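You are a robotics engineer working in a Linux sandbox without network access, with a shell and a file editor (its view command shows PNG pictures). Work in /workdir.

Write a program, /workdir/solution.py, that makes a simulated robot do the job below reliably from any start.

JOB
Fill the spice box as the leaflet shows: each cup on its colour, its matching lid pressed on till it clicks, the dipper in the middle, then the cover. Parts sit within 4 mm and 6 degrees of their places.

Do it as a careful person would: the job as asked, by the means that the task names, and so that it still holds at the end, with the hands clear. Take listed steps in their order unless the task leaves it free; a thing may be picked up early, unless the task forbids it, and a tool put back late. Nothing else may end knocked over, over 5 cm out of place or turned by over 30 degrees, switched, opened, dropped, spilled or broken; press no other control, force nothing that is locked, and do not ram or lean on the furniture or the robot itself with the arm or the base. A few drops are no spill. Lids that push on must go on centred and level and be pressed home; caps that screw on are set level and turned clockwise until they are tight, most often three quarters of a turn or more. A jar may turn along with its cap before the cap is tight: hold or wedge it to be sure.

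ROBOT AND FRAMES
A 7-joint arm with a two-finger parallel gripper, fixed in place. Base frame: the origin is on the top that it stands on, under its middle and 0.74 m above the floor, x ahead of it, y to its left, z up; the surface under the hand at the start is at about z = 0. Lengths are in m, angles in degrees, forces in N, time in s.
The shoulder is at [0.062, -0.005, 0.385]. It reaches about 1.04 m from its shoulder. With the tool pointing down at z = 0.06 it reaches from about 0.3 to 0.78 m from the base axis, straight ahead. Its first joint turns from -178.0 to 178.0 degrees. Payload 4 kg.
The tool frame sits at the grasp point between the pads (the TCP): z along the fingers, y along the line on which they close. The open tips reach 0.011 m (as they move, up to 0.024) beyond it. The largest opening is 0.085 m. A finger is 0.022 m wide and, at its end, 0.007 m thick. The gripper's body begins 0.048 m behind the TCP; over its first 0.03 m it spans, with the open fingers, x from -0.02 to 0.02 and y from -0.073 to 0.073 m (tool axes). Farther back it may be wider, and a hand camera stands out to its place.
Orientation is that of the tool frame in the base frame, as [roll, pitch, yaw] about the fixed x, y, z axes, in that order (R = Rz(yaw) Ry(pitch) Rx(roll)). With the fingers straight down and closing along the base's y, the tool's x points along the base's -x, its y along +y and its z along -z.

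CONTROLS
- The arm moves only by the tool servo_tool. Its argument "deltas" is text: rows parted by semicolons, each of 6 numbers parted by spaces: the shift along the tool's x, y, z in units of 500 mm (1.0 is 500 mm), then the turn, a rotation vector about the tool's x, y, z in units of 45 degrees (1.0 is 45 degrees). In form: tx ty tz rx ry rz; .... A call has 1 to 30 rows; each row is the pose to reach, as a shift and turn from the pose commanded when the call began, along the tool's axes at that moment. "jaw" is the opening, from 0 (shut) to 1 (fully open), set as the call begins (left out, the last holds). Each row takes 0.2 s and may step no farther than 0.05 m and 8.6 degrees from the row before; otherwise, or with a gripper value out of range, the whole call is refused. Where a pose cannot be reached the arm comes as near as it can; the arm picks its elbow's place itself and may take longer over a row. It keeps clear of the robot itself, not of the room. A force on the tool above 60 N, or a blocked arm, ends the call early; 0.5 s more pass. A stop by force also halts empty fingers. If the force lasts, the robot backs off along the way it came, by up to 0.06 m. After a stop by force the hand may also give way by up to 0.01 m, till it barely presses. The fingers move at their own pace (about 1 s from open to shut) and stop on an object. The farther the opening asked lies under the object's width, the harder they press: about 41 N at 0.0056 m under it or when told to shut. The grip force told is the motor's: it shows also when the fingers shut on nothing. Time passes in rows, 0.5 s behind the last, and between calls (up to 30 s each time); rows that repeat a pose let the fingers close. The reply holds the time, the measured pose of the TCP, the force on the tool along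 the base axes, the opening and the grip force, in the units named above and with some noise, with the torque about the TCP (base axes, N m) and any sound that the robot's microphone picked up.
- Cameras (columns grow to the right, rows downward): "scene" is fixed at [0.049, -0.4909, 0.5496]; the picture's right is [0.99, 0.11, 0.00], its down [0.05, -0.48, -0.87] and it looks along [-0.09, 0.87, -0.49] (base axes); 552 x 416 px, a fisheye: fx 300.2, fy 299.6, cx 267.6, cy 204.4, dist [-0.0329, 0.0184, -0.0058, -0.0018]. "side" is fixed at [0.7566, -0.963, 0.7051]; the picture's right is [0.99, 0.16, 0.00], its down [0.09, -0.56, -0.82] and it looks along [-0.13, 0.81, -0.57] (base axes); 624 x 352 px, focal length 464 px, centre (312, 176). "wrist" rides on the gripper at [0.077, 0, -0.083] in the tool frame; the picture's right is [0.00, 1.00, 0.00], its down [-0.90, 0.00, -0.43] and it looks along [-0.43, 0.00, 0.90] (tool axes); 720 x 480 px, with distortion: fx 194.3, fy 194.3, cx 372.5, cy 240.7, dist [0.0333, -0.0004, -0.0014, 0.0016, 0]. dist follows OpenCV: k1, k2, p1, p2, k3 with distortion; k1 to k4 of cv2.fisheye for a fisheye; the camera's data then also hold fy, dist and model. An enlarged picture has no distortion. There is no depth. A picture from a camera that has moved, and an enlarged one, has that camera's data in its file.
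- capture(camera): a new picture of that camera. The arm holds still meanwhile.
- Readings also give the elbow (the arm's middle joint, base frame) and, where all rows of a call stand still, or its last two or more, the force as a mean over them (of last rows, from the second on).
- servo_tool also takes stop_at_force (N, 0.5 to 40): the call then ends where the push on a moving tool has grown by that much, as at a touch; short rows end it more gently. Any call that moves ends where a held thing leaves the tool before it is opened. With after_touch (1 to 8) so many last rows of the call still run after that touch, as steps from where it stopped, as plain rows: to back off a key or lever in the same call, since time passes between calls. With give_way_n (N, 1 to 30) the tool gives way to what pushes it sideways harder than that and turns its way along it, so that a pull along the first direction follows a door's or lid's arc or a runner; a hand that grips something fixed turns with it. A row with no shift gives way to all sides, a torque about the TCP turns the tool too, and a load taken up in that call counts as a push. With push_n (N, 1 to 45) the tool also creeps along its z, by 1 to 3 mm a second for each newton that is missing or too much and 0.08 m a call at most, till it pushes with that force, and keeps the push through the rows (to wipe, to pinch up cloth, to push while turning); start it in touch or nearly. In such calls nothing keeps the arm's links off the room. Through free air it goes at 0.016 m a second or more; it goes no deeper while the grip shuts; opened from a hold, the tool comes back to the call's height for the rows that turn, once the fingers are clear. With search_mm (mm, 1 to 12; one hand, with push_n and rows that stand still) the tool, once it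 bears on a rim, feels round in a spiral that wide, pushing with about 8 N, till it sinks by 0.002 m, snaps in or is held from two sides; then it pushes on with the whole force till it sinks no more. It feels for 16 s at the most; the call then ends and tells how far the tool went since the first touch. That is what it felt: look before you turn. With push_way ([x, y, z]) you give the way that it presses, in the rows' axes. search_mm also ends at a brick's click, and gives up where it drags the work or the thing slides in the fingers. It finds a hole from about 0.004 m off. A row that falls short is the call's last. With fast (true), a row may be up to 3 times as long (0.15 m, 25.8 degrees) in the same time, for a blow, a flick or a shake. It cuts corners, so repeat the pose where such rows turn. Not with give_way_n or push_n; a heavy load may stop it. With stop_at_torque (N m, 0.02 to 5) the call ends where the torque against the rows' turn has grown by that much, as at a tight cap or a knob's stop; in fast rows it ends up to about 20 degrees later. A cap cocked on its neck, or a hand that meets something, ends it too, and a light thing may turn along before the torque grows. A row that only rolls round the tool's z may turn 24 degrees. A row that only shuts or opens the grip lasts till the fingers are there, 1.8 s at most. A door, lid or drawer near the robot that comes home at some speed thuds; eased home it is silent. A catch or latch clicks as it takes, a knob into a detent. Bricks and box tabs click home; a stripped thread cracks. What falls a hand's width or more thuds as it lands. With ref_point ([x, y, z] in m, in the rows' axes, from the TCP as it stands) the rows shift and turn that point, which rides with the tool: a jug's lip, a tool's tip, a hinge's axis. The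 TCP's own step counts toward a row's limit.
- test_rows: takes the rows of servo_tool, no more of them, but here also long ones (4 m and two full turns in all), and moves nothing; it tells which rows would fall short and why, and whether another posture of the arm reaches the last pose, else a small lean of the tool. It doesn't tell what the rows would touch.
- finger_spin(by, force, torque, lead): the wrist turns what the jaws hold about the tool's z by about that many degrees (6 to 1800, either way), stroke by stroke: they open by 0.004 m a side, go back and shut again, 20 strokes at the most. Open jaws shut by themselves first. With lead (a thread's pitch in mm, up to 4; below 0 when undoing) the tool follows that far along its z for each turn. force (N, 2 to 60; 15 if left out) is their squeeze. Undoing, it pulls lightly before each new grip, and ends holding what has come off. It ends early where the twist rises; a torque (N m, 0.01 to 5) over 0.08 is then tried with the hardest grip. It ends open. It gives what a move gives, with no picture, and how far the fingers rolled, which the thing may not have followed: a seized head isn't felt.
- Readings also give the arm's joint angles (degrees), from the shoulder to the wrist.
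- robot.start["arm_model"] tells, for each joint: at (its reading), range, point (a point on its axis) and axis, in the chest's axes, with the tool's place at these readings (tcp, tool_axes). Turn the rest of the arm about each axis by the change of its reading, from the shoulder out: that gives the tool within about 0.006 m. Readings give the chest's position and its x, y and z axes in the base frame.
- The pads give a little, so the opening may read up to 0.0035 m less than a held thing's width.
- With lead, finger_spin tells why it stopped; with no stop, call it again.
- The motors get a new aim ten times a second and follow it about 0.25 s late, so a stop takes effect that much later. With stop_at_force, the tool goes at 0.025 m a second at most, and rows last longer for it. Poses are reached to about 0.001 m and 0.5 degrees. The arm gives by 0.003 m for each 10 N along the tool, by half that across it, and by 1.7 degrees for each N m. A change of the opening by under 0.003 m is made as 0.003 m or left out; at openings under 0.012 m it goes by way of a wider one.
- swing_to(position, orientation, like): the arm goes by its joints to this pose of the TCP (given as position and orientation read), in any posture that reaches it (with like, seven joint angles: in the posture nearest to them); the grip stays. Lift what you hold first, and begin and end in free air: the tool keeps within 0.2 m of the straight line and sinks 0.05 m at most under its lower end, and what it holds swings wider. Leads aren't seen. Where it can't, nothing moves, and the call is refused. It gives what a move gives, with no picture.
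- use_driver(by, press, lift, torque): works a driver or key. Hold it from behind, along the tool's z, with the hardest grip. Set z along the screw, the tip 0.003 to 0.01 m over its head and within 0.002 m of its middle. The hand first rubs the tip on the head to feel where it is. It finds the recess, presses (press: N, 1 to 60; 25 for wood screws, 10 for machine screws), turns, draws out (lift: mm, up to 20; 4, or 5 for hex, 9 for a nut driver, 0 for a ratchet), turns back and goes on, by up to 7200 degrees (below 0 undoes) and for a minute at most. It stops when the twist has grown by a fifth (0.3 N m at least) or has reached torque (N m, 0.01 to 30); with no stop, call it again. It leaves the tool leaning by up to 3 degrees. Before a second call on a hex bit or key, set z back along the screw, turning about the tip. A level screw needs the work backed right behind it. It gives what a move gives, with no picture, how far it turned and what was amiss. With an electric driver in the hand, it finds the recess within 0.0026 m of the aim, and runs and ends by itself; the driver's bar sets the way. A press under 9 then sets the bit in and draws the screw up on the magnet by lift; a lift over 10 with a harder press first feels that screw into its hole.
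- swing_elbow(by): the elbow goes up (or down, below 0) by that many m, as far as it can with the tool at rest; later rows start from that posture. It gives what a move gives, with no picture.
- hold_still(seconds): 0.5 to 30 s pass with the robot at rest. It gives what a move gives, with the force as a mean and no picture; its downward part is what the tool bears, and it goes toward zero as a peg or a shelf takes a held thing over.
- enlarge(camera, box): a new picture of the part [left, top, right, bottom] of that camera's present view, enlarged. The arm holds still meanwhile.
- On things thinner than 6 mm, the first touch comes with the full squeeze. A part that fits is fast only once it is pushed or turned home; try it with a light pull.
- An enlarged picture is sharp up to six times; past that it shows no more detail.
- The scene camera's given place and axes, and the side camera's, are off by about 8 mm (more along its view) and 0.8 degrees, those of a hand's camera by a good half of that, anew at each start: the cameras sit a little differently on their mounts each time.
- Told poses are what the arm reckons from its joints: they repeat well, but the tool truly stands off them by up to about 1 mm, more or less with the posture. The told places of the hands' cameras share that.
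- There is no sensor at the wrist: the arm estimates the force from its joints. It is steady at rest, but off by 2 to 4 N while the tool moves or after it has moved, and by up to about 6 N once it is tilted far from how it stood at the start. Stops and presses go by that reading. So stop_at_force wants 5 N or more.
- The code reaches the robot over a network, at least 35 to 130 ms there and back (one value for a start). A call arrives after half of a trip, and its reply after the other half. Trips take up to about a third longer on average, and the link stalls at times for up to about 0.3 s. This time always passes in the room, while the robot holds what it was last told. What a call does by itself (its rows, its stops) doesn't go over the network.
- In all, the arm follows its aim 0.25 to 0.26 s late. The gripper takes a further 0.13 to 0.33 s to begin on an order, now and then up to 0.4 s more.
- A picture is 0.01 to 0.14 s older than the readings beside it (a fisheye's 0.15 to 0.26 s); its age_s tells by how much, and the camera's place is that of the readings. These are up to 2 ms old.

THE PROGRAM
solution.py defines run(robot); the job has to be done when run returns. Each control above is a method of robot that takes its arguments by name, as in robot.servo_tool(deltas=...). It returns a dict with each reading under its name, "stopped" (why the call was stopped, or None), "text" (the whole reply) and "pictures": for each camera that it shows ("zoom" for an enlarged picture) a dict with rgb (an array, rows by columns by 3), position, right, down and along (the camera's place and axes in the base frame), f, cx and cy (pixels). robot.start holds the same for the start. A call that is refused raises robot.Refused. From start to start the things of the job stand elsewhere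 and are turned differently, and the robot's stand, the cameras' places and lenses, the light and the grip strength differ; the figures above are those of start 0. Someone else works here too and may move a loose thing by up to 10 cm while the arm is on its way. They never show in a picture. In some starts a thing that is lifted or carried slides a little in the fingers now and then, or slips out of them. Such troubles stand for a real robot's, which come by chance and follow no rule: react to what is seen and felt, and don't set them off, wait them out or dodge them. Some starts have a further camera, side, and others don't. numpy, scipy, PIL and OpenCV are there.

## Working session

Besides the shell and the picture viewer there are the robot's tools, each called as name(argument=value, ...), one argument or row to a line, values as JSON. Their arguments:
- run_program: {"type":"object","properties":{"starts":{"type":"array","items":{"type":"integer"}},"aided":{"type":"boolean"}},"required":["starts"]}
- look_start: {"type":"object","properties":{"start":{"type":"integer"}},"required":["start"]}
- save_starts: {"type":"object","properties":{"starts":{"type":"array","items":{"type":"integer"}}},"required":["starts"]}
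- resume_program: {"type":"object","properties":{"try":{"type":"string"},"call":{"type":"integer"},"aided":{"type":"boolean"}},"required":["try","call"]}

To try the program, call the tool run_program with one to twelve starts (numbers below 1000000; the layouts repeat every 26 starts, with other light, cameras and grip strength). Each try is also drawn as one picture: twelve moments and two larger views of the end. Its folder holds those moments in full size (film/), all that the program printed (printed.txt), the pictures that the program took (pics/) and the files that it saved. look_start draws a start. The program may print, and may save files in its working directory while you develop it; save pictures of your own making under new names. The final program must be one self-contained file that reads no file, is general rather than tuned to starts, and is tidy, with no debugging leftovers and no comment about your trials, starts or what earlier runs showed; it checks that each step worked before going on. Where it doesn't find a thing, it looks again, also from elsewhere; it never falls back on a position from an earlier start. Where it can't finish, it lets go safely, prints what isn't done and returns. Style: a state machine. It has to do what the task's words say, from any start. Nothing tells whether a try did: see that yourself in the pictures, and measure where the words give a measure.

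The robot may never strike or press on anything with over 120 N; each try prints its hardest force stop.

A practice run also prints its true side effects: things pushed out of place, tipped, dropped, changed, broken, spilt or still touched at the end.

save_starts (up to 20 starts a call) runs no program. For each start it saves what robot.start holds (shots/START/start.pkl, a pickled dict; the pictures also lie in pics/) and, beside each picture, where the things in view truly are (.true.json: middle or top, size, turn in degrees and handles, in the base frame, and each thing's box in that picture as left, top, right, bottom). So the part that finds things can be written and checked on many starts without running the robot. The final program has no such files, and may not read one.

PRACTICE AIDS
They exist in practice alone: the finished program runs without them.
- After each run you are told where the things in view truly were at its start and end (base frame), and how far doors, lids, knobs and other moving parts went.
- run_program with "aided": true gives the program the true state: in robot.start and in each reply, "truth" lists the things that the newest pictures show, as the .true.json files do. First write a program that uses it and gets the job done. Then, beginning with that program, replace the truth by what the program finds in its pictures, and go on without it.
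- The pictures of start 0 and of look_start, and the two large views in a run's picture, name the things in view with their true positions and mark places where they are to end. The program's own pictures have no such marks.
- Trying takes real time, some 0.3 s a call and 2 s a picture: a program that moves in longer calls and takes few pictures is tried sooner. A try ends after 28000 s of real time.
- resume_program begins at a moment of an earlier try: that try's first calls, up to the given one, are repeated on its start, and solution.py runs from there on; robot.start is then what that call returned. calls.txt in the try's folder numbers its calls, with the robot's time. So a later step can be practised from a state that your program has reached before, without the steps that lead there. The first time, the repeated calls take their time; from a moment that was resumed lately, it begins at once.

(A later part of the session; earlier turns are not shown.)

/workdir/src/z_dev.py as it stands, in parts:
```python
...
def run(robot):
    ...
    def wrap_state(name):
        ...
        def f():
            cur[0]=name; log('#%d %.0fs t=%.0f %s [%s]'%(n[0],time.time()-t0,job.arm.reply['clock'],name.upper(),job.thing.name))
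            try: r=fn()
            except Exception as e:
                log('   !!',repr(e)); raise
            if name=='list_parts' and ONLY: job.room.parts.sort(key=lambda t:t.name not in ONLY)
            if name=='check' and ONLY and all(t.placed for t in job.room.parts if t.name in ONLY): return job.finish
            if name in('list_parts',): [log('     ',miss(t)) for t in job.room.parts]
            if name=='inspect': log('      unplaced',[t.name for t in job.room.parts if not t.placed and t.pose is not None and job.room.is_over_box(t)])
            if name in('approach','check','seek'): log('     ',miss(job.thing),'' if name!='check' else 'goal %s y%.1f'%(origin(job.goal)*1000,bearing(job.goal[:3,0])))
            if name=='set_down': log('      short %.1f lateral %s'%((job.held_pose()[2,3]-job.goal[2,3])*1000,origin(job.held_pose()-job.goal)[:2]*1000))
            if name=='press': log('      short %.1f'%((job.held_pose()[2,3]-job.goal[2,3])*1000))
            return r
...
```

```bash
cd /workdir; wc -l src/*.py; cat src/h_job.py
```

```text
   130 src/a_base.py
   203 src/b_arm.py
   166 src/c_eye.py
   243 src/d_shape.py
   224 src/e_room.py
   418 src/f_find.py
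   153 src/g_plan.py
   437 src/h_job.py
    33 src/z_collect.py
   111 src/z_dev.py
  2118 total
# ---------------------------------------------------------------------------------------------
# The job
# ---------------------------------------------------------------------------------------------

WHOLE_VIEW = (0, 0, 720, 480)
RINGS = ((0.36, 15, (80, 27, -27, -80)), (0.43, 35, (55, 18, -18, -55)), (0.38, 25, (70, 35, 0, -35, -70)))
TILES = (((-0.11, -0.1), (-0.13, 0.09), (-0.39, 0.09), (-0.38, -0.08)), ((-0.25, 0.0), (0.05, 0.1), (0.06, -0.14)),
         ((-0.25, -0.2), (-0.55, 0.0), (0.33, 0.1), (0.33, -0.12)))
TABLE = patch([0.35, 0.0], 0.85, 0.008, BOARD_TOP)
TABLE = TABLE[(norm(TABLE) > 0.2) & (norm(TABLE) < 1.0) & (TABLE[:, 0] > -0.15)]
SEARCH_STEP = 0.18                # between the spots at which a lost thing is sought
ASLANT = 0.5 * heading(ALL_ROUND) - UP      # seen along these ways, a thing stands out from what is under it
TOUCH = 8.0                       # N
PRESSES = ((18.0, 0.001), (30.0, 0.0015), (40.0, 0.002), (40.0, 0.003))     # N, and m a row
SQUEEZE = 0.007                   # the jaws are told to shut this far under a thing's width
ENTRY = 0.016                     # above its place, a thing is lowered slowly from here on
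MAX_TRIES = 12                    # for each thing; a stopover counts as one


class Job:
    """The state machine. Each state does one step, checks it and gives the next state."""

    def __init__(self, robot):
        self.robot, self.arm, self.room = robot, Arm(robot), Room()
        self.eye = Eye(self.arm)
        self.thing = self.room.box          # what the present step is about
        self.grasp = self.goal = None
        self.holding = self.stopover = False
        self.in_doubt = False               # whether the box and what is in it are due to be inspected
        self.overviews, self.rings = [], []
        self.views = []                     # close pictures of the thing
        self.searches = []                  # the points that were looked at, each with the pose it was seen from
        self.shunned = []                   # poses in which a grip failed

    def run(self):
        state = self.survey
        while state is not None:
            try:
                state = state()
            except (Trouble, self.robot.Refused) as trouble:
                print(f'{self.thing.name}: {trouble}')
                self.thing.tries += 1
                state = self.recover if self.thing.tries < MAX_TRIES else self.give_up
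        undone = [thing.name for thing in self.room.parts if not thing.placed]
        print(f'Not done: {", ".join(undone)}.' if undone else 'The spice box is filled and covered.')

    # Moving

    def bulk(self, opening=None):
        """Points on the hand and on what it holds, in the tool frame; and the held thing, if any."""
        points = hand_points(max(self.arm.opening, opening or 0.0))
        if not self.holding:
            return points, None
        return np.vstack([points, carry(inverse(self.grasp.tool), self.thing.shape.skin)]), self.thing

    def move(self, goal, *onward, opening=None):
        """Go to the goal by a clear way, and straight on through further poses."""
        way = route(self.room, self.arm.aim, self.arm.twist, goal, *self.bulk(opening))
        self.arm.go(*way, *onward, opening=opening)

    def straighten(self):
        """Bring the arm back to its plain posture if it is cramped or the elbow has sunk aside."""
        arm = self.arm
        if arm.cramped:
            ways = [arm.way_to_plain(lift) for lift in (0, 10, 20, 40)]
            gaps = [self.room.clearance(arm.tools_at(way), *self.bulk()).min() for way in ways]
            if max(gaps) > 0.02:
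                arm.take(ways[np.argmax(gaps)])
        if abs(arm.joints[2]) > 40:
            arm.raise_elbow()

    def held_pose(self):
        return self.arm.pose @ inverse(self.grasp.tool)

    def shortfall(self):
        return self.held_pose()[2, 3] - self.goal[2, 3]

    def lift(self):
        """Take the held thing straight up till it passes over the others."""
        lowest = carry(self.held_pose(), self.thing.shape.skin)[:, 2].min()
        self.arm.go(raised(self.arm.aim, max(self.room.carrying_height(self.thing) - lowest, 0.0)), step=0.02)
        self.straighten()

    def hover(self):
        """The tool's pose with the held thing over its goal, as high as it is carried."""
        return raised(self.goal, max(self.room.carrying_height(self.thing) - self.goal[2, 3], 0.02)) @ self.grasp.tool

    def let_go(self):
        self.arm.jaws(self.grasp.width + LOOSE)
        self.holding, self.arm.aim = False, self.arm.pose
        try:
            self.arm.go(backed(self.arm.aim), step=0.02)
        except Trouble:                     # the way it came is open in any case
            self.arm.go(raised(self.arm.aim, STAND_OFF), step=0.02)

    def lower_and_let_go(self):
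        self.arm.feel(raised(self.arm.aim, -self.arm.aim[2, 3]), TOUCH, step=0.004)
        self.thing.pose = self.held_pose()
        self.let_go()

    # Looking

    def view(self, point, radius, distance, seen_from=(), along=None):
        """Go where the point can be seen from this far, and take a picture."""
        self.straighten()
        self.move(viewpoint(self.room, self.eye, self.arm.aim, point, distance, seen_from, along), opening=FULL_OPENING)
        return self.eye.look(point, radius)

    def new_view(self, point, radius, distance, along=None):
        """Like view, from another side than the last times."""
        earlier = [tool for at, tool in self.searches if norm(at - point) < 0.05]
        shot = self.view(point, radius, distance, earlier[-3:], along)
        self.searches.append((point, shot.tool))
        return shot

    def side_view(self, seen_from=()):
        """A close picture of the part: facing the handle of a standing dipper, or an end of a tumbled cup."""
        thing, along = self.thing, None
        if thing.shape is DIPPER and tilt(thing.pose) < 45:
            along = np.outer([0.3], thing.pose[:3, 0]) - UP
        elif thing.shape is CUP and thing.lost_at is not None and not self.views:
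            along = np.outer([0.8, -0.8], axis(thing.pose)) - UP if abs(tilt(thing.pose) - 90) < 25 else ASLANT
        return self.view(thing.middle, thing.shape.radius + 0.015, 0.2, seen_from, along)

    def look_at_thing(self):
        return self.eye.look(self.thing.middle, self.thing.shape.radius + 0.015)

    def scan(self, name, finder):
        """Take overviews, ring by ring round the robot, till the finder is sure of its thing."""
        while True:
            pose, share = finder([shot.without([]) for shot in self.overviews])
            if share > SURE:
                return pose
            if not self.rings:
                raise Trouble(f'the {name} is not to be seen')
            reach, lean, bearings = self.rings.pop(0)
            for side in np.copysign(1.0, self.arm.aim[1, 3]) * np.array(bearings):
                self.move(hand_pose(reach * heading(side) + [SHOULDER[0], 0.0, 0.35], side, lean), opening=FULL_OPENING)
                self.overviews.append(self.eye.enlarge(WHOLE_VIEW))

    def study_box(self, shots, distance):
        """Add three pictures of the box from unlike sides, and calibrate the camera on all of them."""
        box = self.room.box
        shots += [self.new_view(box.middle, 0.135, distance) for _ in range(3)]
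        box.pose = calibrate(self.eye, box.pose, shots)

    def measure_box(self, shot):
        """See where the box is, if that is about where it was."""
        room = self.room
        shot = shot.without(room.known(but=room.box))
        pose, share = polish(BOX, seeds_round(BOX, room.box.pose, 0.006, 0.001, around(3, 1)), [shot], SLIDES_AND_SPINS)
        if share > SURE:
            room.move_box(pose)
        return share > SURE

    def measure_cup(self, cup, shot):
        pose, share = polish(CUP, seeds_round(CUP, cup.pose, 0.004, 0.001), [shot], SLIDES)
        found = share > SURE and has_its_colour(cup, pose, shot)
        if found:
            cup.pose = pose
        return found

    def measure_held(self):
        """See how the thing sits in the fingers. False if it isn't there."""
        self.thing.pose = self.held_pose()
        shot = self.look_at_thing()
        pose, share = find_held(self.thing.shape, self.grasp, shot)
        if share > SURE:
            self.thing.pose, self.grasp = pose, replace(self.grasp, tool=inverse(pose) @ shot.tool)
        return share > SURE

    def measure_thing(self, shots):
        room, thing = self.room, self.thing
        shots = [room.unhidden(thing, thing.middle, shot) for shot in shots]
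        pose = recognise(thing, shots, room.levels_at(thing.middle, thing.shape))
        if pose is None:
            thing.lose()
            raise Trouble('it is not where it was')
        thing.pose = pose

    # The states

    def survey(self):
        """Find the box, calibrate the camera on it, and find what stands round it."""
        room, shots = self.room, []
        self.overviews, self.rings = [], list(RINGS)
        room.box.pose = self.scan('box', lambda views: find_box(TABLE, views))
        self.study_box(shots, 0.42)
        beside = TABLE[norm(TABLE - origin(room.box.pose)) > 0.2]
        room.cover.pose = self.scan('cover', lambda views: find_cover(beside, views))
        room.board.pose = self.scan('board', lambda views: find_board(room.box, room.cover, views))
        room.leaflet.pose = self.scan('leaflet', lambda views: find_leaflet(room.board.pose, views))
        self.study_box(shots, 0.24)
        room.box.pose = turned_by_colours(room, room.box.pose, [shot.without([]) for shot in shots[3:]])
        self.overviews = []
        return self.list_parts

    def list_parts(self):
        """Find the loose cups, lids and the dipper, looking farther afield for what is missing."""
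        room, shots = self.room, []
        places = carry(room.board.pose, grid(around(0.66, 0.004), around(0.3, 0.004), [0.0]))
        for tiles in TILES:
            wanted = [thing for thing in room.parts if thing.pose is None]
            if wanted:
                shots += [self.new_view(room.on_board(*tile), 0.19, 0.38) for tile in tiles]
                take_stock(room, wanted, places, shots)
        return self.choose_part

    def choose_part(self):
        """Go on with a missing part, else the first one not in its place; one that keeps failing waits its turn."""
        room = self.room
        undone = [thing for thing in room.parts if not thing.placed]
        if not undone:
            return self.finish
        due = [thing for thing in undone if thing.pose is None or thing.shape is undone[0].shape]
        self.thing, self.views = min(due, key=lambda thing: (thing.tries // 3, thing.pose is not None)), []
        if self.thing.tries >= MAX_TRIES:
            return self.give_up
        if self.thing.pose is None:
            return self.seek
        if self.in_doubt and not any(thing.pose is None or room.is_over_box(thing) for thing in undone):
            return self.inspect
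        return self.approach

    def inspect(self):
        """Measure the box, and see that all that was put in it is still in its place."""
        room = self.room
        shot = self.new_view(room.box.middle, 0.125, 0.22)
        if not self.measure_box(shot):
            return self.seek_box
        for part in [lid if lid.placed else cup for cup, lid in zip(room.cups, room.lids)] + [room.dipper]:
            if part.placed:
                pose = recognise(part, [shot], room.levels_at(part.middle, part.shape))
                part.pose = part.pose if pose is None else pose
                part.placed = pose is not None and room.in_place(part)
        self.in_doubt = False
        return self.choose_part

    def approach(self):
        """Choose a grasp, stand off from it and make sure of the part's pose and colour."""
        room, thing = self.room, self.thing
        if room.in_place(thing):
            self.views = [self.side_view()]
            return self.check
        self.grasp = plan_grasp(room, thing, self.arm.aim, self.shunned)
        stand_offs = [backed(thing.pose @ self.grasp.tool)] if self.grasp else []
        there = any(norm(origin(way)) < 0.03 and norm(turn_of(way)) < 20
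                    for way in (inverse(self.arm.aim) @ pose for pose in stand_offs))
        plain = self.grasp and thing.shape.round and room.stands_flat(thing) and not thing.tries
        to_take = (1 if plain else 2) - len(self.views)
        if to_take < 0 and not self.grasp:
            raise Trouble('there is no way to grip it')
        if to_take < 0 or (to_take == 0 and there):
            return self.grip
        if to_take == 2 or not self.grasp or (there and self.views):
            self.views.append(self.side_view(stand_offs + [shot.tool for shot in self.views[-1:]]))
        else:
            self.straighten()
            self.move(stand_offs[0], opening=self.grasp.opening)
            self.views.append(self.look_at_thing())
        self.measure_thing(self.views[-2:])
        return self.approach

    def grip(self):
        """Go down round the part, ready to stop at a touch, and shut the jaws on it."""
        tool = self.thing.pose @ self.grasp.tool
        self.shunned.append(tool)
        self.move(backed(tool), backed(tool, 0.052), backed(tool, 0.035), opening=self.grasp.opening)
        if self.arm.feel(tool, TOUCH, step=0.004) and norm(origin(self.arm.pose) - origin(tool)) > 0.002:
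            raise Trouble('the fingers touched something')
        self.arm.jaws(self.grasp.width - SQUEEZE)
        if not self.arm.grips(self.grasp.width):
            raise Trouble('the jaws did not shut on it as they should')
        self.holding, self.shunned, self.thing.clicked = True, [], False
        return self.carry_over

    def carry_over(self):
        """Take the part to over its place, or to a stopover if this grasp won't do there."""
        if self.thing is self.room.cover and self.in_doubt:
            return self.put_aside
        self.lift()
        self.goal, self.stopover = plan_landing(self.room, self.thing, self.grasp, self.arm.aim)
        hover = self.hover()
        aside = shifted(hover, -0.03 * heading(yaw_and_lean(hover)[0]))     # from here the cup shows beside its lid
        self.move(aside if self.thing.shape is LID and np.isfinite(strain(aside)) else hover)
        return self.align

    def align(self):
        """Measure the place and then the part in the fingers, and bring the one over the other."""
        room, thing = self.room, self.thing
        thing.pose = self.held_pose()
        if not self.stopover and thing is not room.cover:
            target = room.cups[thing.colour] if thing.shape is LID else room.box
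            shot = self.eye.look(target.middle, target.shape.radius + 0.01)
            if not (self.measure_box(shot) if target is room.box else self.measure_cup(target, shot.without([thing]))):
                return self.seek_box
        if not self.measure_held():
            raise Trouble('it is not to be seen in the fingers')
        self.goal, stopover = plan_landing(room, thing, self.grasp, self.arm.aim)
        if stopover != self.stopover:
            return self.carry_over
        hover, entry = self.hover(), raised(self.goal, ENTRY) @ self.grasp.tool
        self.move(hover, *np.linspace(hover, entry, 5) if thing is not room.cover else [])
        return self.set_down

    def set_down(self):
        """Lower the part till it bears, and tell from the height whether it went in."""
        tool = self.goal @ self.grasp.tool
        self.arm.heard = ''
        self.in_doubt |= self.thing.shape in (DIPPER, COVER) and not self.stopover
        touched = self.thing is self.room.cover and self.arm.feel(raised(tool, ENTRY), TOUCH, step=0.004)
        if not (touched or self.arm.feel(raised(tool, -0.012), TOUCH) or self.stopover):
            raise Trouble('it met nothing to stand on')
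        to_press = self.thing.shape is LID and not self.stopover
        allowed = 0.0055 if to_press else 0.0035
        if self.shortfall() > allowed:      # it may have slid down in the fingers
            self.measure_held()
        if allowed < self.shortfall() < ENTRY - 0.001:
            self.arm.feel_round(10.0, 0.003)
        if self.shortfall() > allowed:
            raise Trouble(f'it bears {1000 * self.shortfall():.0f} mm too high')
        return self.press if to_press else self.release

    def press(self):
        """Press the lid straight down, harder each time, till it clicks."""
        for force, step in PRESSES:
            start = self.arm.aim
            if not self.arm.feel(raised(start, -0.012 - force * GIVE), force, step):
                self.arm.follow([start])
            if 'snap' in self.arm.heard or 'click' in self.arm.heard:
                self.thing.clicked = True
                return self.release
        raise Trouble('it does not click')

    def release(self):
        self.thing.pose = self.goal
        self.let_go()
        if self.stopover:
            self.thing.tries += 1
            return self.choose_part
        self.views, tumbled = [], self.thing.shape is CUP and self.thing.lost_at is not None
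        self.views = [self.side_view() if tumbled or self.thing.shape is DIPPER else self.look_at_thing()]
        return self.check

    def check(self):
        """See that the part is in its place. If it seems not to be, the box may have shifted under it."""
        room, thing = self.room, self.thing
        self.measure_thing(self.views)
        if not room.in_place(thing) and thing is not room.cover:
            if not self.measure_box(self.new_view(room.box.middle, 0.125, 0.22)):
                return self.seek_box
        if not room.in_place(thing):
            raise Trouble('it does not sit as it should')
        thing.placed = True
        return self.choose_part

    def recover(self):
        """After any trouble: get clear, and go on from what the hand turns out to hold."""
        if self.thing is self.room.box:
            return self.survey
        if self.holding and self.thing.clicked:
            return self.release
        if self.holding and self.arm.grips(self.grasp.width):
            self.lift()
            return self.carry_over if self.measure_held() and self.thing.tries % 4 else self.put_aside
        if self.holding:
            self.holding, self.in_doubt, self.thing.pose = False, True, self.held_pose()
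            self.thing.lose()
        if self.grasp and self.room.clearance(self.arm.pose, hand_points(self.arm.opening)) < 0.02:
            self.let_go()
        return self.choose_part

    def put_aside(self):
        """Set the part down at a free spot, however it sits in the fingers, to begin anew with it."""
        self.lift()
        self.goal, _ = plan_landing(self.room, self.thing, self.grasp, self.arm.aim, aside=True)
        self.move(self.hover())
        self.lower_and_let_go()
        return self.choose_part

    def seek(self):
        """Look for the part round where it went missing, and then ever farther from there."""
        room, thing = self.room, self.thing
        known, radius = room.known() + [room.board, room.leaflet], thing.shape.radius
        last = room.on_board(*TILES[1][0]) if thing.lost_at is None else thing.lost_at
        spots = np.vstack([[*last[:2], 0.03], room.box.middle, patch(last, 0.6, SEARCH_STEP, 0.03)])
        spots = spots[(room.fixed_gap(spots) > 0.0) & (norm(spots) < 1.0) & (spots[:, 0] > -0.15)]
        for middle in spots[np.argsort(norm(spots - last))][:9 + 4 * thing.tries]:
            with suppress(Trouble):
                wide = self.new_view(middle, 0.14 + radius, 0.35, ASLANT).without([room.leaflet]).besides(known)
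                for lead in rummage(room, thing, middle, wide)[:3]:
                    close = self.view(thing.shape.middle(lead), 0.03 + radius, 0.2 + radius, [wide.tool], ASLANT)
                    thing.pose = confirm(room, thing, lead, [wide, close.besides(known)])
                    if thing.pose is not None:
                        return self.choose_part
        thing.tries += 2
        raise Trouble('it is not to be seen')

    def seek_box(self):
        """Find the box anew, with all that is in it."""
        room = self.room
        room.box.tries += 1
        if room.box.tries > MAX_TRIES:
            return self.give_up
        if self.holding:
            self.move(max((raised(self.arm.aim, by) for by in (0.0, 0.04, 0.08, 0.12)),
                          key=lambda tool: tool[2, 3] * np.isfinite(strain(tool))))
            self.thing.pose = self.held_pose()
            shot = self.eye.look(room.box.middle, 0.23).without([self.thing])
        else:
            shot = self.new_view(room.box.middle, 0.23, 0.35)
        pose, share = find_filled_box(room, shot)
        before, self.in_doubt = room.box.middle, True
        if share > SURE:
            room.move_box(turned_by_colours(room, pose, [shot]))
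        if self.holding:
            return self.carry_over if norm(room.box.middle - before) > 0.004 else self.put_aside
        if share < SURE:
            raise Trouble('the box is not to be seen')
        return self.choose_part

    def finish(self):
        """Take the hand well clear."""
        with suppress(self.robot.Refused):
            self.arm.follow([raised(self.arm.aim, 0.08)], opening=FULL_OPENING)

    def give_up(self):
        """Set down what the hand holds, at a free spot if it gets there, and take the hand clear."""
        for way_out in (self.release if self.thing.clicked else self.put_aside, self.lower_and_let_go):
            if self.holding:
                with suppress(Trouble, self.robot.Refused):
                    way_out()
        return self.finish


def run(robot):
    Job(robot).run()
```

```bash
cd /workdir; head -30 runs/033_start45/log.txt; cat src/e_room.py
```

```text
#1 1s t=308 CHOOSE_PART [box]
#1 1s t=308 SEEK [white cup]
        J#2  [59.9, 51.2, 6.0, 52.1, -1.2, 90.4, 14.3] elbow 0.65 twist 12
      rummage leads [[283.0, 430.0, 38.0], [283.0, 430.0, 37.0], [283.0, 430.0, 37.0], [338.0, 442.0, 39.0]]
        J#4  [61.7, 42.9, 22.0, 90.0, -34.1, 58.2, -55.1] elbow 0.69 twist 12
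      confirm [282.5 429.8  36.2] t89 truth [([0.305, 0.434, 0.037], 90, 0)]
      white cup [282.5 429.8  36.2] t88.9 ERR [-2.  -0.1 -0.4] t90 y102.0 
#5 41s t=326 CHOOSE_PART [white cup]
#5 41s t=326 INSPECT [white cup]
        J#6  [65.0, 27.8, 14.8, 128.8, -13.7, 21.2, -19.6] elbow 0.76 twist -80
      fit [300.8 283.   12. ] t0.0 y-90 share 0.81
      examine 1 [319.4 217.   17.5] t7.1 y57 share 0.63
      examine 1 [363.7 283.   24. ] t0.0 y0 share 0.64
      unplaced ['yellow cup']
#7 50s t=331 CHOOSE_PART [white cup]
#7 50s t=331 APPROACH [yellow cup]
      plan_grasp w50+6 lean 12 pick twist 37 lean [-0.3 -4.9  0. ]
        J#8  [63.2, 29.5, 27.9, 126.6, -30.9, 31.2, -45.8] elbow 0.75 twist -34
      examine 1 [321.  224.4  24. ] t0.0 y0 share 0.68
      yellow cup [321.  224.4  24. ] t0.0 ERR [-1.  -0.6  0. ] t0 y58.0 
#9 61s t=337 APPROACH [yellow cup]
        J#10  [59.7, 24.5, 18.1, 133.4, -15.2, 20.6, -18.5] elbow 0.77 twist -77
      yellow cup [321.  224.4  24. ] t0.0 ERR [-1.  -0.6  0. ] t0 y58.0 
#11 67s t=340 CHECK [yellow cup]
      examine 1 [321.4 224.5  24. ] t0.0 y0 share 0.68
Traceback (most recent call last):
  File "solution.py", line 2075, in run
    try: job.run()
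         ~~~~~~~^^
  File "solution.py", line 1576, in run
# ---------------------------------------------------------------------------------------------
# The room, and moving in it
# ---------------------------------------------------------------------------------------------

ROBOT_PLATE = (np.array([0.018, 0.04, 0.0]), np.array([0.11, 0.18, 0.1]))   # its middle and half sizes
WALL_BEHIND_BOARD = 0.35          # from the board's middle line
UPRIGHT = 8.0                     # a thing that seems to lean less stands flat
FAR = 0.05                        # gaps are not measured beyond this


@dataclass(eq=False)
class Thing:
    name: str
    shape: Shape
    colour: int = None
    pose: np.ndarray = None       # None while it isn't known where it is
    lost_at: np.ndarray = None    # the point about which it went missing
    placed: bool = False
    clicked: bool = False
    tries: int = 0

    @property
    def middle(self):
        return self.shape.middle(self.pose)

    @property
    def top(self):
        return carry(self.pose, self.shape.skin)[:, 2].max()

    def lose(self):
        self.lost_at, self.pose = self.middle, None


def beyond(*gaps):
    """The signed distance from a body, given the signed distances from its sides."""
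    gaps = np.stack(gaps, axis=-1)
    return norm(np.maximum(gaps, 0.0)) + np.minimum(gaps.max(-1), 0.0)


def block_gap(points, middle, half):
    return beyond(*np.moveaxis(np.abs(points - middle) - half, -1, 0))


def cylinder_gap(points, radius, foot, top, shift):
    return beyond(np.hypot(points[..., 0] - shift, points[..., 1]) - radius,
                  np.abs(points[..., 2] - (foot + top) / 2) - (top - foot) / 2)


class Room:
    """What is known to stand where. The board's and the leaflet's y point away from the robot."""

    def __init__(self):
        self.board, self.leaflet = Thing('board', BOARD), Thing('leaflet', LEAFLET)
        self.box, self.cover = Thing('box', BOX), Thing('cover', COVER)
        self.cups = [Thing(f'{name} cup', CUP, colour) for colour, name in enumerate(COLOUR_NAMES)]
        self.lids = [Thing(f'{name} lid', LID, colour) for colour, name in enumerate(COLOUR_NAMES)]
        self.dipper = Thing('dipper', DIPPER)
        self.parts = self.cups + self.lids + [self.dipper, self.cover]

    def known(self, but=None):
        return [thing for thing in [self.box] + self.parts if thing.pose is not None and thing is not but]

    def unhidden(self, thing, middle, shot):
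        """The picture without the parts that stand between the camera and the thing's middle."""
        away = norm(middle - origin(shot.pose)) - 0.015
        return shot.without([other for other in self.known(but=thing) if thing is not self.cover
                             and other is not self.box and norm(other.middle - origin(shot.pose)) < away])

    def place_of(self, thing):
        """Where the leaflet wants the thing."""
        if thing.shape is LID:
            return raised(self.cups[thing.colour].pose, LID_ON_CUP)
        aside = SEAT_CIRCLE * heading(SEAT_BEARINGS[thing.colour]) if thing.shape is CUP else 0.0
        return self.box.pose @ frame(aside + BOX_FLOOR * UP)

    def in_place(self, thing):
        miss = inverse(self.place_of(thing)) @ thing.pose
        if thing.shape is LID:
            return thing.clicked and norm(origin(miss)) < 0.006
        return norm(origin(miss)) < 0.003 and (tilt(miss) if thing.shape.round else norm(turn_of(miss))) < 4.5

    def on_board(self, x, y):
        return origin(self.board.pose @ frame([x, y, 0.02]))

    def is_over_box(self, thing):
        return norm((thing.middle - self.box.middle)[:2]) < BOX.radius + thing.shape.solids[0][0] - 0.005

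    def stands_flat(self, thing):
        return tilt(thing.pose) < UPRIGHT and any(abs(thing.pose[2, 3] - level) < 0.004
                                                  for level in self.levels_at(thing.middle, thing.shape))

    def move_box(self, pose):
        """Note the box's new pose; what is in it has gone along."""
        change = pose @ inverse(self.box.pose)
        for thing in [self.box] + [part for part in self.parts if part.placed]:
            thing.pose = change @ thing.pose

    def levels_at(self, point, shape):
        """The heights that a thing of this shape may stand on about this point."""
        if norm((point - origin(self.box.pose))[:2]) < BOX.radius:
            return [BOARD_TOP + BOX_FLOOR + LID_ON_CUP * (shape is LID)]
        outside = np.max(np.abs(carry(inverse(self.board.pose), point[None])[0, :2]) - BOARD_HALF)
        return [level for level, likely in ((0.0, outside > 0.0), (BOARD_TOP, outside < 0.015)) if likely]

    def carrying_height(self, thing):
        """How high the thing's foot has to be to pass over the parts."""
        tops = [other.top for other in self.known(but=thing) if other is not self.cover]
        return max(tops) + (0.04 if thing is self.cover else 0.018)

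    def fixed_gap(self, points):
        """How far points are from the robot's own base, the leaflet and the wall."""
        gaps = [block_gap(points, *ROBOT_PLATE), cylinder_gap(points, 0.06, 0.0, 0.46, SHOULDER[0])]
        if self.board.pose is not None:
            gaps.append(WALL_BEHIND_BOARD - carry(inverse(self.board.pose), points)[:, 1])
        if self.leaflet.pose is not None:
            x, y, z = carry(inverse(self.leaflet.pose @ LEAFLET_FACE), points).T
            top = (LEAFLET_FACE @ [0.0, LEAFLET_HALF[1], 0.0, 1.0])[2]
            gaps.append(beyond(np.abs(x) - LEAFLET_HALF[0], z, points[:, 2] - top) - 0.006)
        return np.minimum.reduce(gaps)

    def gap(self, points, but=None):
        """How far points are from everything known, up to FAR."""
        flat = points.reshape(-1, 3)
        gap = np.minimum(np.minimum(self.fixed_gap(flat), flat[:, 2]), FAR)
        low = np.flatnonzero(flat[:, 2] < 0.12 + FAR)
        if self.board.pose is not None:
            local = carry(inverse(self.board.pose), flat[low])
            gap[low] = np.minimum(gap[low], block_gap(local, 0.0, [*BOARD_HALF, BOARD_TOP]))
        for thing in self.known(but):
            near = low[norm(flat[low] - thing.middle) < thing.shape.radius + FAR]
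            local = carry(inverse(thing.pose), flat[near])
            for solid in thing.shape.solids:
                gap[near] = np.minimum(gap[near], cylinder_gap(local, *solid))
        return gap.reshape(points.shape[:-1])

    def clearance(self, tools, points, but=None):
        """For each pose of the tool, the least gap of these points that ride with it."""
        return self.gap(carry(tools, points), but).min(-1)


def strain(tools):
    """A cost for poses that the arm holds with little to spare; endless where it can't."""
    slack, twist, lean = arm_slack(tools), np.abs(twist_of(tools)), angle_between(axis(tools), -UP)
    cost = (twist / 110.0) ** 2 + (lean / 22.0) ** 2 + 2 * np.exp(-slack / 0.012)
    return np.where((slack < 0) | (twist > MAX_TWIST) | (lean > MAX_LEAN), np.inf, cost)


def crowding(gap, least):
    """A cost for coming this close to something; endless under the least gap."""
    return np.where(gap < least, np.inf, 3 * np.exp(-np.maximum(gap - least, 0.0) / 0.007))


def travel(start, tools):
    """A cost for the way from one pose to others."""
    return norm(origin(tools) - origin(start)) + np.abs(twist_of(tools) - twist_of(start)) / 250.0


def sweep(start, twist, goal, lift):
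    """Poses that lead round the robot's base from start to goal, higher by lift on the way."""
    def coordinates(tool, twist):
        out = origin(tool) - SHOULDER
        twist += wrap(bearing(wrist_of(tool)) - bearing(out))
        return np.array([bearing(out), norm(out[:2]), tool[2, 3], twist, *yaw_and_lean(tool)[1]])

    a, b = coordinates(start, twist), coordinates(goal, twist_of(goal))
    change = b - a
    count = int(max((norm(origin(goal) - origin(start)) + 2 * lift) / 0.025, abs(change[0] + change[3]) / 7.0,
                    norm(change[4:]) / 7.0)) + 1
    part = np.arange(1, count + 1) / count
    way = a + np.outer(part, change)
    way[:, 2] += lift * np.minimum(1.0, 4 * np.minimum(part, 1 - part))
    places = heading(way[:, 0]) * way[:, 1:2] + np.outer(way[:, 2], UP) + SHOULDER * [1, 1, 0]
    path = shifted(spin(way[:, 0] + way[:, 3]) @ turn(way[:, 4:]) @ FINGERS_DOWN, places)
    wrist = wrist_of(path)
    span = np.clip(norm(wrist), *WRIST_SPAN)
    reach = np.sqrt(np.maximum(span ** 2 - wrist[:, 2] ** 2, 0.2 ** 2)) - norm(wrist[:, :2])
    return shifted(path, heading(bearing(wrist)) * reach[:, None])


def route(room, start, twist, goal, points, but=None):
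    """The lowest sweep, or else the shortest detour, that keeps these points clear; failing that the clearest."""
    def paths():
        for lift in (0.0, 0.03, 0.06, 0.1, 0.15):
            yield sweep(start, twist, goal, lift)
        direct = np.concatenate([[start], sweep(start, twist, goal, 0.0)])
        stations = direct[np.linspace(0, len(direct) - 1, 5).astype(int), None]
        stations = shifted(stations, grid(around(0.15, 0.075), around(0.15, 0.075), [0.0, 0.08, 0.2])).reshape(-1, 4, 4)
        cost = travel(start, stations) + travel(goal, stations) + strain(stations) / 50
        cost += crowding(room.clearance(stations, points, but), 0.02)
        for station in stations[np.argsort(cost)[:min(120, np.isfinite(cost).sum())]]:
            yield np.concatenate([sweep(start, twist, station, 0.0), sweep(station, twist_of(station), goal, 0.0)])

    enough = min(0.02, *room.clearance(np.array([start, goal]), points, but)) - 0.002
    clearest, widest = None, min(enough, 0.004)
    for path in paths():
        gap = room.clearance(path, points, but).min()
        if gap >= enough:
            return path
        if gap > widest:
            clearest, widest = path, gap
    if clearest is None:
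        raise Trouble('there is no clear way')
    return clearest


def viewpoint(room, eye, start, point, distance, seen_from=(), along=None):
    """A pose from which the camera looks down on the point (or one of these ways), unlike earlier ones."""
    twist, lean = grid(around(150, 15), np.arange(-20, 56, 6)).T
    tools = hand_pose(np.zeros(3), bearing(point - SHOULDER) + twist, lean)
    sight = tools[:, :3, :3] @ unit(axis(eye.mount) + UP)
    tools = shifted(tools, point - distance * sight - tools[:, :3, :3] @ origin(eye.mount))
    cost = strain(tools) + travel(start, tools)
    cost += (angle_between(sight, -UP) / 25 if along is None else angle_between(sight, along[:, None]).min(0) / 7) ** 2
    for other in seen_from:
        cost += 4 * np.exp(-(angle_between(sight, point - origin(other @ eye.mount)) / 15.0) ** 2)
        cost += 3 * np.exp(-(norm(turn_of(inverse(other) @ tools)) / 60.0) ** 2)
    cost += crowding(room.clearance(tools, hand_points(FULL_OPENING)), 0.025)
    line_of_sight = point - sight[:, None] * np.linspace(0.08, distance, 8)[:, None]
    cost += crowding(room.gap(line_of_sight).min(-1), -0.02)
    if np.isinf(cost.min()):
        raise Trouble('there is no place to look from')
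    return tools[np.argmin(cost)]
```

```bash
cd /workdir; sed -i "s/'' if name!='check' else 'goal/'' if name!='check' or job.goal is None else 'goal/" src/z_dev.py && ./build.sh && tail -3 solution.py; cat resume.txt only.txt; cat build.sh
```

```text
RESUME=eval(open('/workdir/resume.txt').read()) if os.path.exists('/workdir/resume.txt') else None
DROP=eval(open('/workdir/drops.txt').read()) if os.path.exists('/workdir/drops.txt') else None
STATES='survey list_parts choose_part inspect put_aside approach grip carry_over align set_down press release check recover seek seek_box finish give_up'.split()
('024_start45',117,{})
white cup#!/bin/sh
cd /workdir; cat src/[a-h]_*.py > solution.py; [ "$1" = final ] || cat src/z_dev.py >> solution.py; python3 -m pyflakes solution.py 2>/dev/null; python3 -c "import solution"
```

resume_program(
  try="024_start45",
  call=117,
  aided=true,
)

```text
start 45: the program ran to its end; ended at 387 s after 38 calls; force stops 0; side effects: none; picture: runs/034_start45/film.png
truly, at the start (base frame, m): spice box middle [0.302, 0.283, 0.024], turned -90.0 degrees; chilli cup middle [0.347, 0.64, 0.033], turned -168.0 degrees; turmeric cup middle [0.302, 0.453, 0.033], turned 90.0 degrees; pepper cup middle [0.394, 0.453, 0.033], turned 90.0 degrees; cardamom cup middle [0.436, 0.744, 0.033], turned -70.0 degrees; salt cup middle [0.394, 0.54, 0.033], turned 90.0 degrees; brass dipper middle [0.284, 0.632, 0.042], turned 31.0 degrees; spice box cover middle [0.302, 0.028, 0.062], turned 90.0 degrees; red knobbed lid middle [0.21, 0.54, 0.025], turned 90.0 degrees; yellow knobbed lid middle [0.288, 0.792, 0.013], turned -10.0 degrees; black knobbed lid middle [0.148, 0.642, 0.021], turned -66.0 degrees; green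 knobbed lid middle [0.302, 0.54, 0.025], turned 90.0 degrees; white knobbed lid middle [0.148, 0.34, 0.021], turned 169.0 degrees; spice box leaflet middle [0.579, 0.367, 0.133], turned -89.0 degrees; pale work board middle [0.302, 0.328, 0.006], turned -90.0 degrees
truly, at the end (base frame, m): spice box middle [0.302, 0.283, 0.024], turned -90.0 degrees; chilli cup middle [0.364, 0.283, 0.045], turned -98.0 degrees; turmeric cup middle [0.322, 0.225, 0.045], turned 58.0 degrees; pepper cup middle [0.394, 0.453, 0.033], turned 90.0 degrees; cardamom cup middle [0.436, 0.744, 0.033], turned -70.0 degrees; salt cup middle [0.32, 0.342, 0.045], turned -178.0 degrees; brass dipper middle [0.284, 0.632, 0.042], turned 31.0 degrees; spice box cover middle [0.302, 0.028, 0.062], turned 90.0 degrees; red knobbed lid middle [0.21, 0.54, 0.025], turned 90.0 degrees; yellow knobbed lid middle [0.288, 0.792, 0.013], turned -10.0 degrees; black knobbed lid middle [0.148, 0.642, 0.021], turned -66.0 degrees; green knobbed lid middle [0.302, 0.54, 0.025], turned 90.0 degrees; white knobbed lid middle [0.148, 0.34, 0.021], turned 169.0 degrees; pale work board middle [0.302, 0.328, 0.006], turned -90.0 degrees; spice box leaflet middle [0.579, 0.367, 0.133], turned -89.0 degrees
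truly, parts that move: light switch rocker turns from -7 (shut) to 7 (open) degrees: 7 at the start, 7 to 7 on the way, 7 at the end
Not done: green cup, black cup, yellow lid, red lid, white lid, green lid, black lid, dipper, cover.
real 146s calls 34 pics 9 elbow 0.50 mem 409
```

```bash
cd /workdir; cat runs/034_start45/log.txt | cut -c1-200
```

```text
#1 1s t=308 CHOOSE_PART [box]
#1 1s t=308 SEEK [white cup]
        J#2  [59.9, 51.2, 6.0, 52.1, -1.2, 90.4, 14.3] elbow 0.65 twist 12
      rummage leads [[283.0, 430.0, 38.0], [283.0, 430.0, 37.0], [283.0, 430.0, 37.0], [291.0, 435.0, 51.0]]
        J#4  [61.7, 43.0, 22.1, 89.9, -34.3, 58.3, -54.8] elbow 0.69 twist 12
      confirm [282.7 429.8  36.4] t89 truth [([0.305, 0.434, 0.037], 90, 0)]
      white cup [282.7 429.8  36.4] t88.9 ERR [-1.8 -0.1 -0.2] t90 y102.0 
#5 43s t=328 CHOOSE_PART [white cup]
#5 43s t=328 INSPECT [white cup]
        J#6  [65.3, 27.8, 15.2, 128.6, -13.8, 21.6, -19.6] elbow 0.76 twist -80
      fit [301.1 283.2  12. ] t0.0 y-90 share 0.80
      examine 1 [321.3 224.1  24. ] t0.0 y0 share 0.55
      examine 1 [363.9 283.   24. ] t0.0 y0 share 0.64
      unplaced []
#7 51s t=332 CHOOSE_PART [white cup]
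#7 51s t=332 APPROACH [white cup]
      plan_grasp w50+18 lean 54 pick twist -36 lean [-0.  34.9  0. ]
        J#8  [57.0, 39.4, -5.8, 103.4, 14.7, 44.1, 37.5] elbow 0.71 twist -34
        J#9  [61.9, 41.0, -11.7, 107.5, 51.8, 31.0, 79.2] elbow 0.70 twist 49
      examine 1 [282.6 429.6  37.8] t89.7 y103 share 0.71
      white cup [324.1 438.5  38. ] t90.3 ERR [-1.4  0.1  0.9] t90 y102.0 
#10 64s t=340 APPROACH [white cup]
      plan_grasp w50+18 lean 42 pick twist -73 lean [-16.9 -47.1   0. ]
        J#11  [59.3, 40.7, -4.7, 118.4, 7.8, 2.6, 29.7] elbow 0.70 twist 124
        J#12  [99.2, 60.2, 0.9, 105.8, -110.7, -53.0, 37.2] elbow 0.59 twist 37
      examine 2 [324.3 438.6  37.1] t89.9 y102 share 0.59
      white cup [324.3 438.6  37.1] t89.9 ERR [-1.2  0.2  0.1] t90 y102.0 
#13 78s t=349 APPROACH [white cup]
      plan_grasp w50+18 lean 48 pick twist -71 lean [-16.4 -40.8   0. ]
      white cup [324.3 438.6  37.1] t89.9 ERR [-1.2  0.2  0.1] t90 y102.0 
#13 79s t=349 GRIP [white cup]
      #14 [261.1 434.9  72.7] F [-0.6, -1.7, 1.7] op 68.5 0.1 
        J#14  [91.6, 59.7, -0.1, 104.6, -110.2, -47.8, 43.0] elbow 0.60 twist -80
      #15 [286.  433.2  47. ] F [-1.7, -1.7, 1.8] op 68.5 0.1 8.0
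        J#15  [89.7, 63.1, 1.7, 103.8, -106.3, -44.8, 40.7] elbow 0.57 twist -74
      #16 [285.9 433.   47. ] F [-1.8, -1.5, 1.9] op 49.6 31.9 
        J#16  [89.7, 63.1, 1.8, 103.8, -106.3, -44.8, 40.6] elbow 0.57 twist -71
#16 90s t=357 CARRY_OVER [white cup]
        J#17  [88.5, 52.6, -0.1, 106.5, -111.9, -48.7, 50.1] elbow 0.64 twist -71
        J#18 swing_to [88.5, 52.6, -0.1, 106.5, -111.9, -48.7, 50.1] elbow 0.64 twist -71
        J#19 swing_to [88.4, 48.4, -0.3, 106.3, -100.6, -39.4, 45.0] elbow 0.66 twist -71
        J#20 swing_to [87.5, 44.1, -1.4, 106.1, -89.7, -30.5, 40.8] elbow 0.69 twist -65
        J#21 swing_to [88.3, 39.8, -0.2, 106.1, -77.9, -20.4, 35.0] elbow 0.71 twist -58
        J#22 swing_to [89.9, 35.5, 1.5, 105.9, -67.3, -10.6, 29.6] elbow 0.73 twist -49
        J#23 swing_to [88.7, 31.3, 0.0, 105.7, -58.6, -1.9, 27.7] elbow 0.74 twist -41
        J#24 swing_to [88.7, 27.0, 0.0, 105.5, -42.2, 7.6, 17.6] elbow 0.76 twist -32
      plan_landing [320.4 342.1  24. ] t0 stopover False twist 38
        J#25  [83.2, 65.5, 21.3, 73.4, 10.9, 80.3, 37.4] elbow 0.56 twist -23
#25 120s t=373 ALIGN [white cup]
      fit [301.2 283.   12. ] t0.0 y-90 share 0.63
      find_held [318.7 342.   89.6] t1.0 y165 share 0.58 slid [-0.9 -0.2 -0.2] turn [-0.   0.6  0. ]
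      plan_landing [320.6 341.9  24. ] t0 stopover False twist 37
        J#28  [82.6, 71.6, 20.2, 70.4, 10.5, 78.4, 35.4] elbow 0.52 twist 38
#28 129s t=377 SET_DOWN [white cup]
      #29 [316.2 351.9  62.9] F [-2.2, -2.5, 3.0] op 49.6 31.8 8.0 stopped in row 10: the force on the tool changed by as much as was ask
        J#29  [82.4, 73.2, 19.8, 69.7, 10.5, 77.6, 34.9] elbow 0.50 twist 38
      short 0.4 lateral [-0.9 -0.2]
#29 134s t=379 RELEASE [white cup]
      #30 [316.3 351.9  62.9] F [-2.1, -2.3, 3.0] op 61.1 0.0 
        J#30  [82.4, 73.2, 19.8, 69.7, 10.5, 77.6, 34.9] elbow 0.50 twist 38
      #31 [297.9 401.5 109.3] F [-1.1, -1.3, -0.2] op 61.1 0.0 
        J#31  [83.5, 72.4, 19.1, 59.1, 10.1, 89.5, 35.7] elbow 0.51 twist 38
      #32 [322.1 339.3 176. ] F [-0.8, 0.2, 1.2] op 85.3 0.1 
        J#32  [68.2, 41.6, 18.2, 95.6, -5.9, 56.6, 33.6] elbow 0.70 twist 35
#33 143s t=385 CHECK [white cup]
      examine 1 [319.7 341.4  24. ] t0.0 y0 share 0.77
#33 144s t=385 FINISH [white cup]
        J#34  [68.5, 34.4, 18.6, 91.0, -3.3, 68.0, 32.6] elbow 0.73 twist 26
PRINT Not done: green cup, black cup, yellow lid, red lid, white lid, green lid, black lid, dipper, cover.
```

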